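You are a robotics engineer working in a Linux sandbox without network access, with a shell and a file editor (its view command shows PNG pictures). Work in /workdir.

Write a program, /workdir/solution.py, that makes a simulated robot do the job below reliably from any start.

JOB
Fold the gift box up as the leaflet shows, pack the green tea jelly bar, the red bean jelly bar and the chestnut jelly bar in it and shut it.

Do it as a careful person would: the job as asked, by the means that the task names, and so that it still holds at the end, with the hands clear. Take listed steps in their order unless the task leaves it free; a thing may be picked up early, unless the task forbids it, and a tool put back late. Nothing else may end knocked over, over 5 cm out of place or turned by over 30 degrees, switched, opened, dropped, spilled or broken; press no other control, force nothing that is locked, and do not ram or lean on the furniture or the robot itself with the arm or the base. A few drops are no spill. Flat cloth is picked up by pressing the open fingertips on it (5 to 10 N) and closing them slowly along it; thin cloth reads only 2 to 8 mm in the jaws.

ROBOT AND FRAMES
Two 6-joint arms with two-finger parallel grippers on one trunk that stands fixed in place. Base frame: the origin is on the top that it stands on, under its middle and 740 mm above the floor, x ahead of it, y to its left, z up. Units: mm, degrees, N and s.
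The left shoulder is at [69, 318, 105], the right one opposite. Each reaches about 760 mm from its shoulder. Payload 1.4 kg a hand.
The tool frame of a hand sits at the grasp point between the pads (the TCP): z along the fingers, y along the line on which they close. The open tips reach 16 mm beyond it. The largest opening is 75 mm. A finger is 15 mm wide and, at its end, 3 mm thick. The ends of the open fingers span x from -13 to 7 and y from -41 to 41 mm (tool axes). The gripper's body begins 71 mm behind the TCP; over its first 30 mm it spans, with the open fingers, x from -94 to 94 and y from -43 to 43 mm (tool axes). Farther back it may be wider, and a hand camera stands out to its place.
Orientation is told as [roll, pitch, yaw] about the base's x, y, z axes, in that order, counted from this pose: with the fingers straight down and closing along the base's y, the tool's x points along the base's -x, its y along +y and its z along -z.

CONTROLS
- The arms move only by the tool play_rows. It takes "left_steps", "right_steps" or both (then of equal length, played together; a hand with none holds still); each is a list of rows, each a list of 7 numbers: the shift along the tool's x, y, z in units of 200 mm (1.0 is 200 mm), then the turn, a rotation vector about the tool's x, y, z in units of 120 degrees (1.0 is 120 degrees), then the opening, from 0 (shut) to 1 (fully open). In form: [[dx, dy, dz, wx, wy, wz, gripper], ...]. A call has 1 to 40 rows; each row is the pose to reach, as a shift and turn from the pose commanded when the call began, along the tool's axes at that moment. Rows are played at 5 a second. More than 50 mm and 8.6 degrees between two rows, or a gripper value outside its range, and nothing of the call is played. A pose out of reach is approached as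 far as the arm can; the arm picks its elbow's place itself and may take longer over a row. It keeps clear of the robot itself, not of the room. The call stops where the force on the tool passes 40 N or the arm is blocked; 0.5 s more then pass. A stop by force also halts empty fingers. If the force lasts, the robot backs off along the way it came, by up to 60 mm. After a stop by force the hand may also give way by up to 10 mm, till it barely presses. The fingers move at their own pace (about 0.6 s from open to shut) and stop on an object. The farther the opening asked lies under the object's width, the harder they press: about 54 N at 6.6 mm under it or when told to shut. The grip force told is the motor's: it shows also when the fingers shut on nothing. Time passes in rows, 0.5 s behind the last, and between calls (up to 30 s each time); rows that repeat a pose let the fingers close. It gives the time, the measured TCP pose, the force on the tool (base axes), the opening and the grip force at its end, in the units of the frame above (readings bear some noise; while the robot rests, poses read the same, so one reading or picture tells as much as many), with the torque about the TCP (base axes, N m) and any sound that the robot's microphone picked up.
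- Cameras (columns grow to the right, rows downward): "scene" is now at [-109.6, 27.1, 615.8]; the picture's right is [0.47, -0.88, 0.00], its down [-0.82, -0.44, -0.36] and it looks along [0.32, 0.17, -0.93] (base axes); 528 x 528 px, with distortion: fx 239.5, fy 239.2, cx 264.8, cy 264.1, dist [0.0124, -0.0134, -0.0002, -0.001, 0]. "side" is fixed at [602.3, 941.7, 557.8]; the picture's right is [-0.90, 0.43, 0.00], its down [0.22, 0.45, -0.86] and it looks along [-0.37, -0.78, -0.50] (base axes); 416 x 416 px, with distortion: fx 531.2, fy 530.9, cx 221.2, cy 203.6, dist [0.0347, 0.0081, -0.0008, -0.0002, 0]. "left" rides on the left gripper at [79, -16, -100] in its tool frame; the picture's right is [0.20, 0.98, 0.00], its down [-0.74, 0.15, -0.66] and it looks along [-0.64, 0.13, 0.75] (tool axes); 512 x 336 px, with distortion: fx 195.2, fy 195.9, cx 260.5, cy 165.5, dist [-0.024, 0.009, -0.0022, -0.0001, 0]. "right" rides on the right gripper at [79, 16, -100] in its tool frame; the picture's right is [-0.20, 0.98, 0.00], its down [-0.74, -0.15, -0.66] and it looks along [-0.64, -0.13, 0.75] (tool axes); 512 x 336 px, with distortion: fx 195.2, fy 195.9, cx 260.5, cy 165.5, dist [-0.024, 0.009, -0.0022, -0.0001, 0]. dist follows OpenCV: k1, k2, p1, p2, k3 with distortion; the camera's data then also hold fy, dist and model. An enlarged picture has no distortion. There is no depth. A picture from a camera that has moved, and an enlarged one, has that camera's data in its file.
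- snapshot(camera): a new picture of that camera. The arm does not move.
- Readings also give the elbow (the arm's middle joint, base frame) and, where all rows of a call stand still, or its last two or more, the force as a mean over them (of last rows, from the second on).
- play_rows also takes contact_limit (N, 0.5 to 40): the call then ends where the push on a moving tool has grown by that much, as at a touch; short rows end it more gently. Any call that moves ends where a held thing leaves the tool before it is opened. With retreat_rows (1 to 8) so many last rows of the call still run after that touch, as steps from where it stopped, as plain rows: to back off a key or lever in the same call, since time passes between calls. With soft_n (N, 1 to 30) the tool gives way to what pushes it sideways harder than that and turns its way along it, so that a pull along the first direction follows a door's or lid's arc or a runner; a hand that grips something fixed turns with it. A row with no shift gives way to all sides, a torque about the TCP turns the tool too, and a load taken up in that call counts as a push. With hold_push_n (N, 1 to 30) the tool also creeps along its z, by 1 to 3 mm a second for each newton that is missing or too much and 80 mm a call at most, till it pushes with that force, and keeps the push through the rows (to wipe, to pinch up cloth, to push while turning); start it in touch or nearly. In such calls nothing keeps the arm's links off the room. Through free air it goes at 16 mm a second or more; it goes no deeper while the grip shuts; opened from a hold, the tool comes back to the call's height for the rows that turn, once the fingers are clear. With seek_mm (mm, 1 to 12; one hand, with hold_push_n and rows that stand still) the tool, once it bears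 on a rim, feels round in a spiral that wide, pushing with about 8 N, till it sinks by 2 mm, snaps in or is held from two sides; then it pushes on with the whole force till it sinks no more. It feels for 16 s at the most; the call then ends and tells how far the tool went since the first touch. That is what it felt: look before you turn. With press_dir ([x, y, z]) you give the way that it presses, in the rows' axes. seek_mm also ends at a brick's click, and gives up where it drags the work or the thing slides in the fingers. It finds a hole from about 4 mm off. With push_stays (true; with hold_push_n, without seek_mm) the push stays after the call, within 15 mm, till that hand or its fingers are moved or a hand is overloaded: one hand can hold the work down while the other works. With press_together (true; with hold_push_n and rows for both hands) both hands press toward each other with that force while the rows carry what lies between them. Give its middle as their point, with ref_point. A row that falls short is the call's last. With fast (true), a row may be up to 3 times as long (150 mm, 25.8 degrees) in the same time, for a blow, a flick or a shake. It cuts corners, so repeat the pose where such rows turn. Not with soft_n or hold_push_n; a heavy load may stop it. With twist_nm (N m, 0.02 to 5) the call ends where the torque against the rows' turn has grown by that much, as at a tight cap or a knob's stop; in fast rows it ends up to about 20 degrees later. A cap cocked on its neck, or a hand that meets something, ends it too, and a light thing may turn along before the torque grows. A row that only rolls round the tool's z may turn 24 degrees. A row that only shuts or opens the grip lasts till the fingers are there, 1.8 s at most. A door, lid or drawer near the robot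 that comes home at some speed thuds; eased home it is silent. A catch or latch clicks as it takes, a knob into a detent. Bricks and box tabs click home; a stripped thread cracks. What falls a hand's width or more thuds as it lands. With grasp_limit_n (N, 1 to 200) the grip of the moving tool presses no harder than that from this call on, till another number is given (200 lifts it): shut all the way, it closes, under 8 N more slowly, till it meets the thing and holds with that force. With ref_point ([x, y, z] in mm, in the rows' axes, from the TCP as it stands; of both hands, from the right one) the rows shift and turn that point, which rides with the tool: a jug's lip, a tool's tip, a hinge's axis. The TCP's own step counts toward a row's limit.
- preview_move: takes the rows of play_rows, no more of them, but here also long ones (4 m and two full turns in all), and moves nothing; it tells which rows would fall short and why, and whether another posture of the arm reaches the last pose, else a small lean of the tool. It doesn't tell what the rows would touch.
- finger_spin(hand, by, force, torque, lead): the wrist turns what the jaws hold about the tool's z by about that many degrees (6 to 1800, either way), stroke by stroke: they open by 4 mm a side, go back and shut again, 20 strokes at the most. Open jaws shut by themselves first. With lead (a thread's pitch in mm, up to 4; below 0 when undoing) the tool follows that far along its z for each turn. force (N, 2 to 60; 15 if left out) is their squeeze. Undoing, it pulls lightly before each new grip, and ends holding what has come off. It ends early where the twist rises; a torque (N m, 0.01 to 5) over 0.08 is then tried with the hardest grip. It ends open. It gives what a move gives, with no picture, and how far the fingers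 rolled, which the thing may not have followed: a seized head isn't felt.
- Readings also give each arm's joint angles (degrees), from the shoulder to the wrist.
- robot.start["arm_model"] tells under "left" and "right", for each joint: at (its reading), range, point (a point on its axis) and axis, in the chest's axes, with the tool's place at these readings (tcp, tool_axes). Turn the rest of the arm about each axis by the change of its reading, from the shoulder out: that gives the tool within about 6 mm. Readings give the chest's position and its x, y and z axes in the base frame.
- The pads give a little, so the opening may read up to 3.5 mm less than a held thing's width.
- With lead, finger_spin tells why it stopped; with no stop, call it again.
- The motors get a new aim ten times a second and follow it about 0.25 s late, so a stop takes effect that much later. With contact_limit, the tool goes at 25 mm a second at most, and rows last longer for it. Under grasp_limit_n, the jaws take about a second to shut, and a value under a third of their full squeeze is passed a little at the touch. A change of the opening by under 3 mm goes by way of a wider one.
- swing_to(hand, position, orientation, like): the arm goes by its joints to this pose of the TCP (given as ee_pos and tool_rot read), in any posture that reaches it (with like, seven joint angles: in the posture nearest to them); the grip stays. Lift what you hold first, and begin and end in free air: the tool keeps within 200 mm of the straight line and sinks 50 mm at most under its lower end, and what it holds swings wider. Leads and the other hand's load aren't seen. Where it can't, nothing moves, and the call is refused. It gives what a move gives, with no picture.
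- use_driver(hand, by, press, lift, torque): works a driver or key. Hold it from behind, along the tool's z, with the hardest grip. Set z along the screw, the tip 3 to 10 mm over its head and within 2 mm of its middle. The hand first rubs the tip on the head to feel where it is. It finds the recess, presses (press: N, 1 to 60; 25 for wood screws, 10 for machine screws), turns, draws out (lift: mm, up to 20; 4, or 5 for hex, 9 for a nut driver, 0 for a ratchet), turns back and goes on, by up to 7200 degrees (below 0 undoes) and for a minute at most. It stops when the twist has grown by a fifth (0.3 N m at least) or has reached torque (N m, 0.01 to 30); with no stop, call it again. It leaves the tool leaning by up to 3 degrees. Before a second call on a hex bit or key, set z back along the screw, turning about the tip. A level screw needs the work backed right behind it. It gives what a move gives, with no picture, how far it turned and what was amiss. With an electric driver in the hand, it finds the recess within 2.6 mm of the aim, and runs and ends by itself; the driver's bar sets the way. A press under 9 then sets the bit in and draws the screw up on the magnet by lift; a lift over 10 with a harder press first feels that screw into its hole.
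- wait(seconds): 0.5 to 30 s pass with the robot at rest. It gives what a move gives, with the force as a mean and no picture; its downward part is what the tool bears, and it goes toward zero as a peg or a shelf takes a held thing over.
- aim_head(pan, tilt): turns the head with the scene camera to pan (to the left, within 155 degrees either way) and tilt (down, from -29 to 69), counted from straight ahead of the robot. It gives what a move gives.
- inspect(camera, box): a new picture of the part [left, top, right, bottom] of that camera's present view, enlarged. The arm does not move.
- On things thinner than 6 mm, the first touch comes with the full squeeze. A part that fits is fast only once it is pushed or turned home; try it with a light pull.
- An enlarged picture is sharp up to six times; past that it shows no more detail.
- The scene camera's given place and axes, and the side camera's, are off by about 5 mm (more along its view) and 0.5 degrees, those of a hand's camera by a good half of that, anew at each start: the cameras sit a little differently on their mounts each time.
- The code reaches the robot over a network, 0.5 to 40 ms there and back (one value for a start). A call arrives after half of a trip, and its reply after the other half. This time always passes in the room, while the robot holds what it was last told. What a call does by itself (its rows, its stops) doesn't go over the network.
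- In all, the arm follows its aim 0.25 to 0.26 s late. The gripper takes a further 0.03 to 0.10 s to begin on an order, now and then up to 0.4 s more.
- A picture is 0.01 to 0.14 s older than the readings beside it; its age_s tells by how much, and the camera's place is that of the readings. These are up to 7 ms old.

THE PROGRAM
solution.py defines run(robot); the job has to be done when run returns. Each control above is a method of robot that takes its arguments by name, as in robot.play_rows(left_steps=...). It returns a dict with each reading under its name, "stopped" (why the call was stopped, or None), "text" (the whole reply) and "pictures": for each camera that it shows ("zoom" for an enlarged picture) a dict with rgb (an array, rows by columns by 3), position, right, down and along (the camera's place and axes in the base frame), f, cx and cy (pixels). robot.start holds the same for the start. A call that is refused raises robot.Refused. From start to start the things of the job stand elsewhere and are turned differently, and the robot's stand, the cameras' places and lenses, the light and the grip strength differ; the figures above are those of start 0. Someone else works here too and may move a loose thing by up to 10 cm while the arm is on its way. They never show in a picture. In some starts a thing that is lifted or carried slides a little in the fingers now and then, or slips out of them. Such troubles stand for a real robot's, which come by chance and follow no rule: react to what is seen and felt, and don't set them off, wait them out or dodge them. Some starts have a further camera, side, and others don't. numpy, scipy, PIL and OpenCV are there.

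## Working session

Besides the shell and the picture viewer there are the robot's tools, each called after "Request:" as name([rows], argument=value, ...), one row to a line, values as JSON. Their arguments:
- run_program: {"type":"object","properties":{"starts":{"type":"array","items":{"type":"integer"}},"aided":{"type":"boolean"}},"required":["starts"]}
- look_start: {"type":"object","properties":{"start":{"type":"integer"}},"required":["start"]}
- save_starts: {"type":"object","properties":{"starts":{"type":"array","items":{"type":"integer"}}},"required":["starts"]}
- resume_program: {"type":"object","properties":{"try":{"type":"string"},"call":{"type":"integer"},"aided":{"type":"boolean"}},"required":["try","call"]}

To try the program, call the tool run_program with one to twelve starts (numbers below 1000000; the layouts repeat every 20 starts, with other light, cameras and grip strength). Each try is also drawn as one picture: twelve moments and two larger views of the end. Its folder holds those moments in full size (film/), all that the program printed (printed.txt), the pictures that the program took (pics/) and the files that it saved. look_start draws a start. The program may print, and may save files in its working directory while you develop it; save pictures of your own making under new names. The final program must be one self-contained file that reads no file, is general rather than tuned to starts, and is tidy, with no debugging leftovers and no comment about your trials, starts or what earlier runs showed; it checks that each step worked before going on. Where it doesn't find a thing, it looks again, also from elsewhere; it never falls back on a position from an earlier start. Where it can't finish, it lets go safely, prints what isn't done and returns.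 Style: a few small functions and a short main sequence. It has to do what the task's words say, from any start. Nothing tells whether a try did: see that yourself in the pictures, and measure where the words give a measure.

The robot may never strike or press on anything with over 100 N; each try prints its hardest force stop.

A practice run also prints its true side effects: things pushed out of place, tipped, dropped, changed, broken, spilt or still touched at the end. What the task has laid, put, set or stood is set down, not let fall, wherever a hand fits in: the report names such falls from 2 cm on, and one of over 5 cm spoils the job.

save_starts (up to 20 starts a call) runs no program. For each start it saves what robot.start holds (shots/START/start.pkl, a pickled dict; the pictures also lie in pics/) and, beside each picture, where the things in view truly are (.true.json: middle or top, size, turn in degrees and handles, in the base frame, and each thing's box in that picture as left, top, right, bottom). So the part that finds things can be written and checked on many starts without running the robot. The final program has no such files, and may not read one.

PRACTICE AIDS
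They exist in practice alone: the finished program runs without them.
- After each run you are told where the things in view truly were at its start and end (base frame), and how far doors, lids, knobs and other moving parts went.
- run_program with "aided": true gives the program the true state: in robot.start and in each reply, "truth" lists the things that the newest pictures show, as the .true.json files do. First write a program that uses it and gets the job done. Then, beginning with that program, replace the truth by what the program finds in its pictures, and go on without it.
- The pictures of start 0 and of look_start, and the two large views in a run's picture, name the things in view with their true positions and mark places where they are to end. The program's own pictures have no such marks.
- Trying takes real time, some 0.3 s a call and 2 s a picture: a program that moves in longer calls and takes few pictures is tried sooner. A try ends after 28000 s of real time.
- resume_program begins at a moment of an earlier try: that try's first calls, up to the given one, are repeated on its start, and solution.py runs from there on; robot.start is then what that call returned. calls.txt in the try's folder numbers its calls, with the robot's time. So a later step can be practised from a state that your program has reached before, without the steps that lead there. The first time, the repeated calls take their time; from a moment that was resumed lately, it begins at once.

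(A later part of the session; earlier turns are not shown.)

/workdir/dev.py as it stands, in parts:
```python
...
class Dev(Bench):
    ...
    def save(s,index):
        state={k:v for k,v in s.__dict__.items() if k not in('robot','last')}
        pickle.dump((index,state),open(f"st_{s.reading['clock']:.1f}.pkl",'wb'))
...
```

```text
truly, at the start (base frame, mm): gift box middle [195.0, 65.0, 1.0], turned 78.0 degrees; green tea jelly bar middle [222.0, 370.0, 13.0], turned 13.0 degrees; gift box inside top [191.0, 66.0, 2.0], turned 78.0 degrees; red bean jelly bar middle [210.0, 441.0, 13.0], turned 6.0 degrees; chestnut jelly bar middle [198.0, 512.0, 13.0], turned 12.0 degrees; gift box right front ear middle [299.0, 163.0, 1.0], turned to -0.0 degrees (shut 90.0, open 0.0); gift box right inner wall middle [233.0, 239.0, 1.0], turned to 0.0 degrees (shut 90.0, open 0.0); gift box right wall top middle [227.0, 212.0, 1.0], turned to 0.0 degrees (shut 90.0, open 0.0); gift box right outer wall middle [221.0, 184.0, 1.0], turned to 0.0 degrees (shut 90.0, open 0.0); sweets tray middle [210.0, 441.0, 6.0], turned 10.0 degrees; gift box left front ear middle [249.0, -67.0, 1.0], turned to -0.0 degrees (shut 90.0, open 0.0); gift box right back ear middle [142.0, 197.0, 1.0], turned to 0.0 degrees (shut 90.0, open 0.0); gift box front wall middle [275.0, 48.0, 1.0], turned to 0.0 degrees (shut 90.0, open 0.0); gift box left inner wall middle [157.0, -109.0, 1.0], turned to 0.0 degrees (shut 90.0, open 0.0); gift box left wall top middle [163.0, -82.0, 1.0], turned to 0.0 degrees (shut 90.0, open 0.0); gift box left outer wall middle [169.0, -54.0, 1.0], turned to -0.0 degrees (shut 90.0, open 0.0)
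truly, at the end (base frame, mm): gift box middle [237.0, -35.0, 1.0], turned -88.0 degrees; green tea jelly bar middle [250.0, -76.0, 11.0], turned 2.0 degrees; gift box inside top [241.0, -35.0, 2.0], turned -88.0 degrees; red bean jelly bar middle [247.0, -32.0, 11.0], turned 2.0 degrees; chestnut jelly bar middle [246.0, 13.0, 11.0], turned 1.0 degrees; gift box right wall top middle [240.0, -129.0, 53.0], turned to 88.3 degrees (shut 90.0, open 0.0); gift box right back ear middle [271.0, -128.0, 25.0], turned to 89.5 degrees (shut 90.0, open 0.0); gift box right outer wall middle [240.0, -131.0, 27.0], turned to 89.5 degrees (shut 90.0, open 0.0); gift box right inner wall middle [240.0, -126.0, 28.0], turned to 90.9 degrees (shut 90.0, open 0.0); gift box right lid wing middle [238.0, -121.0, 33.0], turned to 93.9 degrees (shut 90.0, open 0.0); gift box right front ear middle [208.0, -130.0, 26.0], turned to 89.5 degrees (shut 90.0, open 0.0); gift box left wall top middle [235.0, 59.0, 53.0], turned to 88.3 degrees (shut 90.0, open 0.0); gift box left back ear middle [266.0, 59.0, 25.0], turned to 89.5 degrees (shut 90.0, open 0.0); gift box left outer wall middle [235.0, 61.0, 27.0], turned to 89.5 degrees (shut 90.0, open 0.0); gift box left inner wall middle [235.0, 56.0, 28.0], turned to 90.9 degrees (shut 90.0, open 0.0); gift box left lid wing middle [233.0, 51.0, 33.0], turned to 93.5 degrees (shut 90.0, open 0.0)
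truly, parts that move: gift box right front ear turns from 90 (shut) to 0 (open) degrees: -0 at the start, -13.5 to 149.9 on the way, 89.5 at the end; gift box right inner wall turns from 90 (shut) to 0 (open) degrees: 0 at the start, 0 to 100.1 on the way, 90.9 at the end; gift box right wall top turns from 90 (shut) to 0 (open) degrees: 0 at the start, 0 to 101.1 on the way, 88.3 at the end; gift box right outer wall turns from 90 (shut) to 0 (open) degrees: 0 at the start, 0 to 90.5 on the way, 89.5 at the end; gift box left front ear turns from 90 (shut) to 0 (open) degrees: -0 at the start, -13.5 to 152.8 on the way, 89.5 at the end; gift box right back ear turns from 90 (shut) to 0 (open) degrees: 0 at the start, -22.8 to 147.9 on the way, 89.5 at the end; gift box front wall turns from 90 (shut) to 0 (open) degrees: 0 at the start, 0 to 144.2 on the way, 89.1 at the end; gift box left inner wall turns from 90 (shut) to 0 (open) degrees: 0 at the start, 0 to 102.8 on the way, 90.9 at the end
The box is folded, packed and shut.

start 109: the program ran to its end; ended at 799 s after 376 calls; force stops 0; side effects: none; picture: runs/097_start109/film.png
truly, at the start (base frame, mm): gift box middle [174.0, 103.0, 1.0], turned 62.0 degrees; green tea jelly bar middle [59.0, 466.0, 13.0], turned -95.0 degrees; gift box inside top [170.0, 104.0, 2.0], turned 62.0 degrees; red bean jelly bar middle [130.0, 456.0, 13.0], turned -102.0 degrees; chestnut jelly bar middle [201.0, 446.0, 13.0], turned -96.0 degrees; gift box right inner wall middle [258.0, 260.0, 1.0], turned to 0.0 degrees (shut 90.0, open 0.0); gift box right front ear middle [300.0, 168.0, 1.0], turned to -0.0 degrees (shut 90.0, open 0.0); gift box right wall top middle [245.0, 235.0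, 1.0], turned to 0.0 degrees (shut 90.0, open 0.0); gift box right outer wall middle [231.0, 210.0, 1.0], turned to 0.0 degrees (shut 90.0, open 0.0); gift box right back ear middle [158.0, 244.0, 1.0], turned to 0.0 degrees (shut 90.0, open 0.0); gift box front wall middle [246.0, 64.0, 1.0], turned to 0.0 degrees (shut 90.0, open 0.0); sweets tray middle [130.0, 456.0, 6.0], turned -98.0 degrees; gift box right lid wing middle [79.0, 275.0, 1.0], turned to 0.0 degrees (shut 90.0, open 0.0); gift box left front ear middle [189.0, -39.0, 1.0], turned to -0.0 degrees (shut 90.0, open 0.0); gift box back wall middle [101.0, 141.0, 1.0], turned to -0.0 degrees (shut 90.0, open 0.0); gift box lid middle [30.0, 180.0, 1.0], turned to -0.0 degrees (shut 90.0, open 0.0)
truly, at the end (base frame, mm): gift box middle [265.0, -42.0, 1.0], turned -90.0 degrees; green tea jelly bar middle [275.0, -88.0, 11.0], turned 180.0 degrees; gift box inside top [269.0, -42.0, 2.0], turned -90.0 degrees; red bean jelly bar middle [277.0, -45.0, 11.0], turned -180.0 degrees; chestnut jelly bar middle [274.0, -2.0, 11.0], turned 180.0 degrees; gift box right wall top middle [265.0, -136.0, 53.0], turned to 88.5 degrees (shut 90.0, open 0.0); gift box right back ear middle [296.0, -136.0, 26.0], turned to 89.5 degrees (shut 90.0, open 0.0); gift box right outer wall middle [265.0, -138.0, 27.0], turned to 89.5 degrees (shut 90.0, open 0.0); gift box right inner wall middle [265.0, -133.0, 28.0], turned to 90.7 degrees (shut 90.0, open 0.0); gift box right lid wing middle [264.0, -128.0, 33.0], turned to 93.9 degrees (shut 90.0, open 0.0); gift box right front ear middle [233.0, -136.0, 26.0], turned to 89.5 degrees (shut 90.0, open 0.0); gift box left wall top middle [265.0, 52.0, 53.0], turned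 to 88.4 degrees (shut 90.0, open 0.0); gift box left outer wall middle [265.0, 54.0, 27.0], turned to 89.5 degrees (shut 90.0, open 0.0); gift box left back ear middle [297.0, 51.0, 26.0], turned to 89.5 degrees (shut 90.0, open 0.0); gift box left inner wall middle [265.0, 49.0, 28.0], turned to 90.8 degrees (shut 90.0, open 0.0); gift box lid middle [266.0, -42.0, 52.0], turned to 91.7 degrees (shut 90.0, open 0.0)
truly, parts that move: gift box right inner wall turns from 90 (shut) to 0 (open) degrees: 0 at the start, 0 to 105.7 on the way, 90.7 at the end; gift box right front ear turns from 90 (shut) to 0 (open) degrees: -0 at the start, -12.7 to 149 on the way, 89.5 at the end; gift box right wall top turns from 90 (shut) to 0 (open) degrees: 0 at the start, 0 to 103 on the way, 88.5 at the end; gift box right outer wall turns from 90 (shut) to 0 (open) degrees: 0 at the start, 0 to 90.5 on the way, 89.5 at the end; gift box right back ear turns from 90 (shut) to 0 (open) degrees: 0 at the start, -22.9 to 148.1 on the way, 89.5 at the end; gift box front wall turns from 90 (shut) to 0 (open) degrees: 0 at the start, 0 to 143.8 on the way, 88.9 at the end; gift box right lid wing turns from 90 (shut) to 0 (open) degrees: 0 at the start, 0 to 172 on the way, 93.9 at the end; gift box left front ear turns from 90 (shut) to 0 (open) degrees: -0 at the start, -12.7 to 152.5 on the way, 89.5 at the end
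The box is folded, packed and shut.
```

```bash
cd /workdir && cmp solution.py tmp/sol_097.py && echo same && python3 -m py_compile solution.py && wc -l solution.py && ls runs | grep '^097' && ls runs/097_start100 && ls runs/097_start100/film | tail -5 && grep -n -i -E 'open\(|pickle|truth|debug|imwrite|\.save\(' solution.py
```

```text
same
1540 solution.py
097_start100
097_start101
097_start102
097_start103
097_start104
097_start105
097_start106
097_start107
097_start108
097_start109
calls.txt
film
film.png
pics
printed.txt
solution.py
07_330s.png
08_412s.png
09_514s.png
10_704s.png
11_804s.png
```

```bash
cd /workdir && python3 - <<'E'
from PIL import Image, ImageDraw
import glob
tiles=[]
for s in range(100,110):
    d=f'runs/097_start{s}'
    z=sorted(glob.glob(d+'/pics/*_zoom.png'))
    f=z[-1] if z else sorted(glob.glob(d+'/film/*.png'))[-1]
    im=Image.open(f).convert('RGB'); im.thumbnail((380,380))
    t=Image.new('RGB',(380,380)); t.paste(im,(0,0)); ImageDraw.Draw(t).text((4,4),f'{s} {f.split("/")[-1]}',fill=(255,255,0))
    tiles.append(t)
M=Image.new('RGB',(380*4,380*3))
for i,t in enumerate(tiles): M.paste(t,(380*(i%4),380*(i//4)))
M.save('tmp/end_097_montage.png')
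E
for s in $(seq 100 109); do echo "== $s"; cmp runs/097_start$s/solution.py solution.py; tail -n 3 runs/097_start$s/printed.txt | cut -c1-200; done
```

```text
== 100
The box is folded, packed and shut.
== 101
The box is folded, packed and shut.
== 102
The box is folded, packed and shut.
== 103
The green tea bar is looked for again: a pose was out of reach
The box is folded, packed and shut.
== 104
The box is folded, packed and shut.
== 105
The box is folded, packed and shut.
== 106
The box is folded, packed and shut.
== 107
Trying to fold the left ears: the left front ear stands at 3 degrees
The box is folded, packed and shut.
== 108
The box is folded, packed and shut.
== 109
The box is folded, packed and shut.
```

View /workdir/tmp/end_097_montage.png

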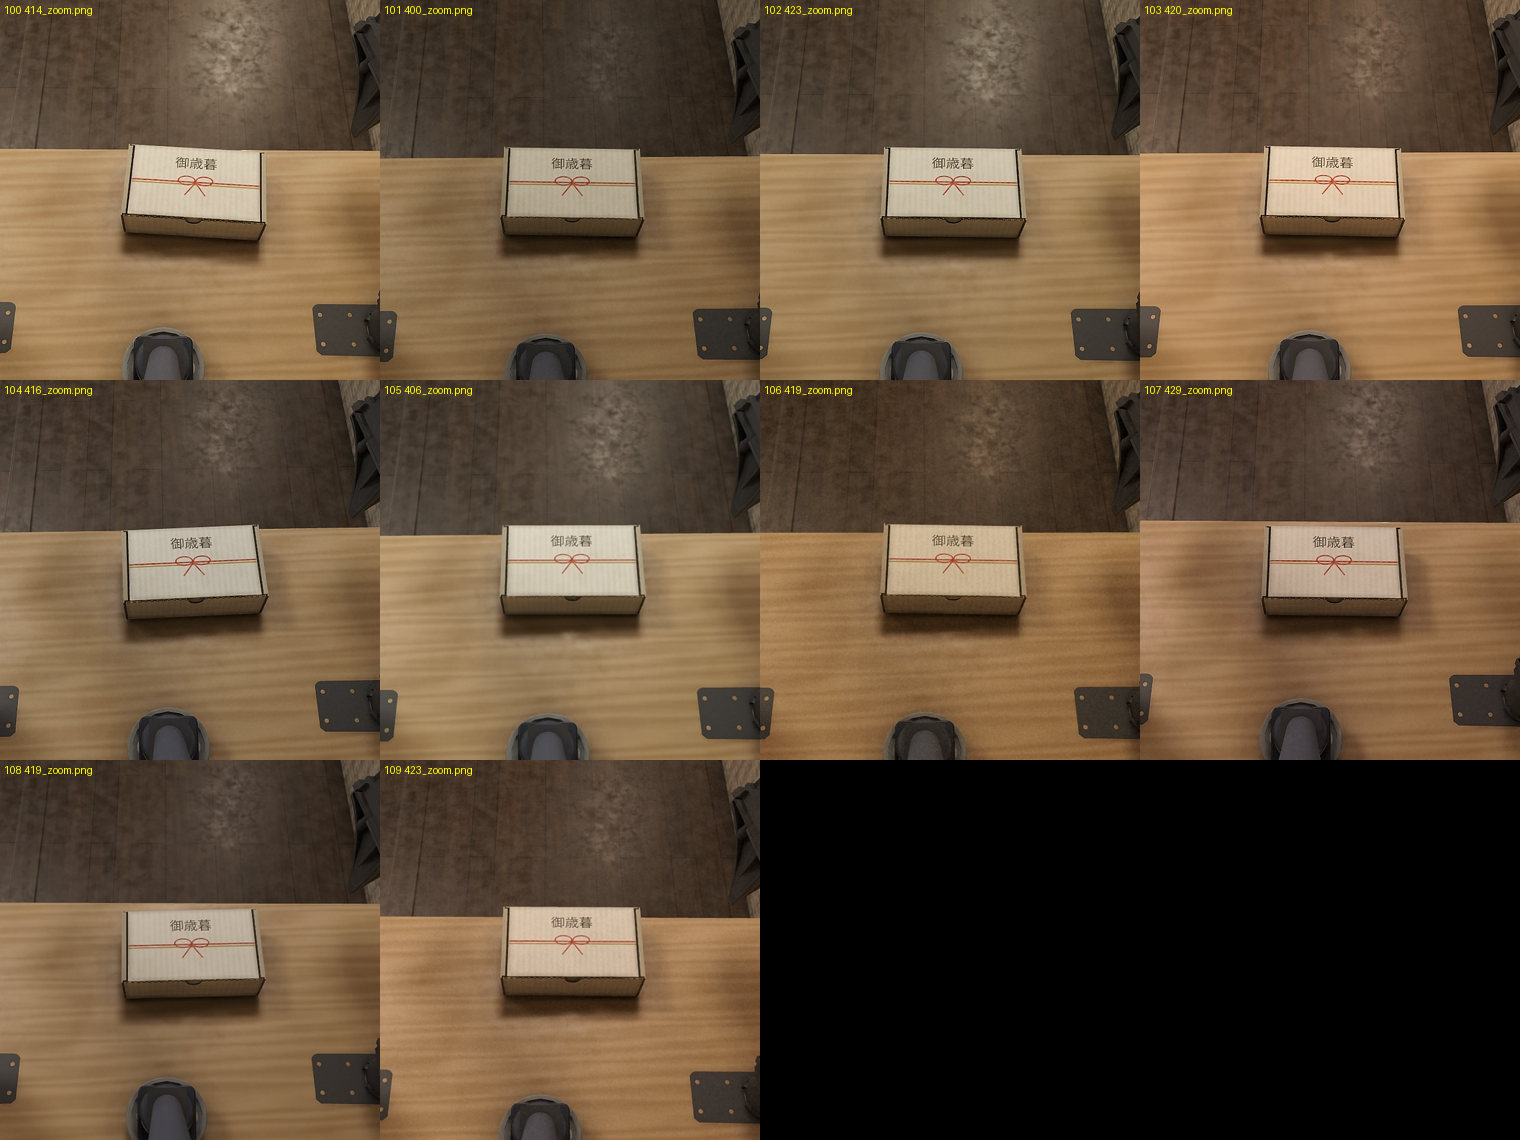

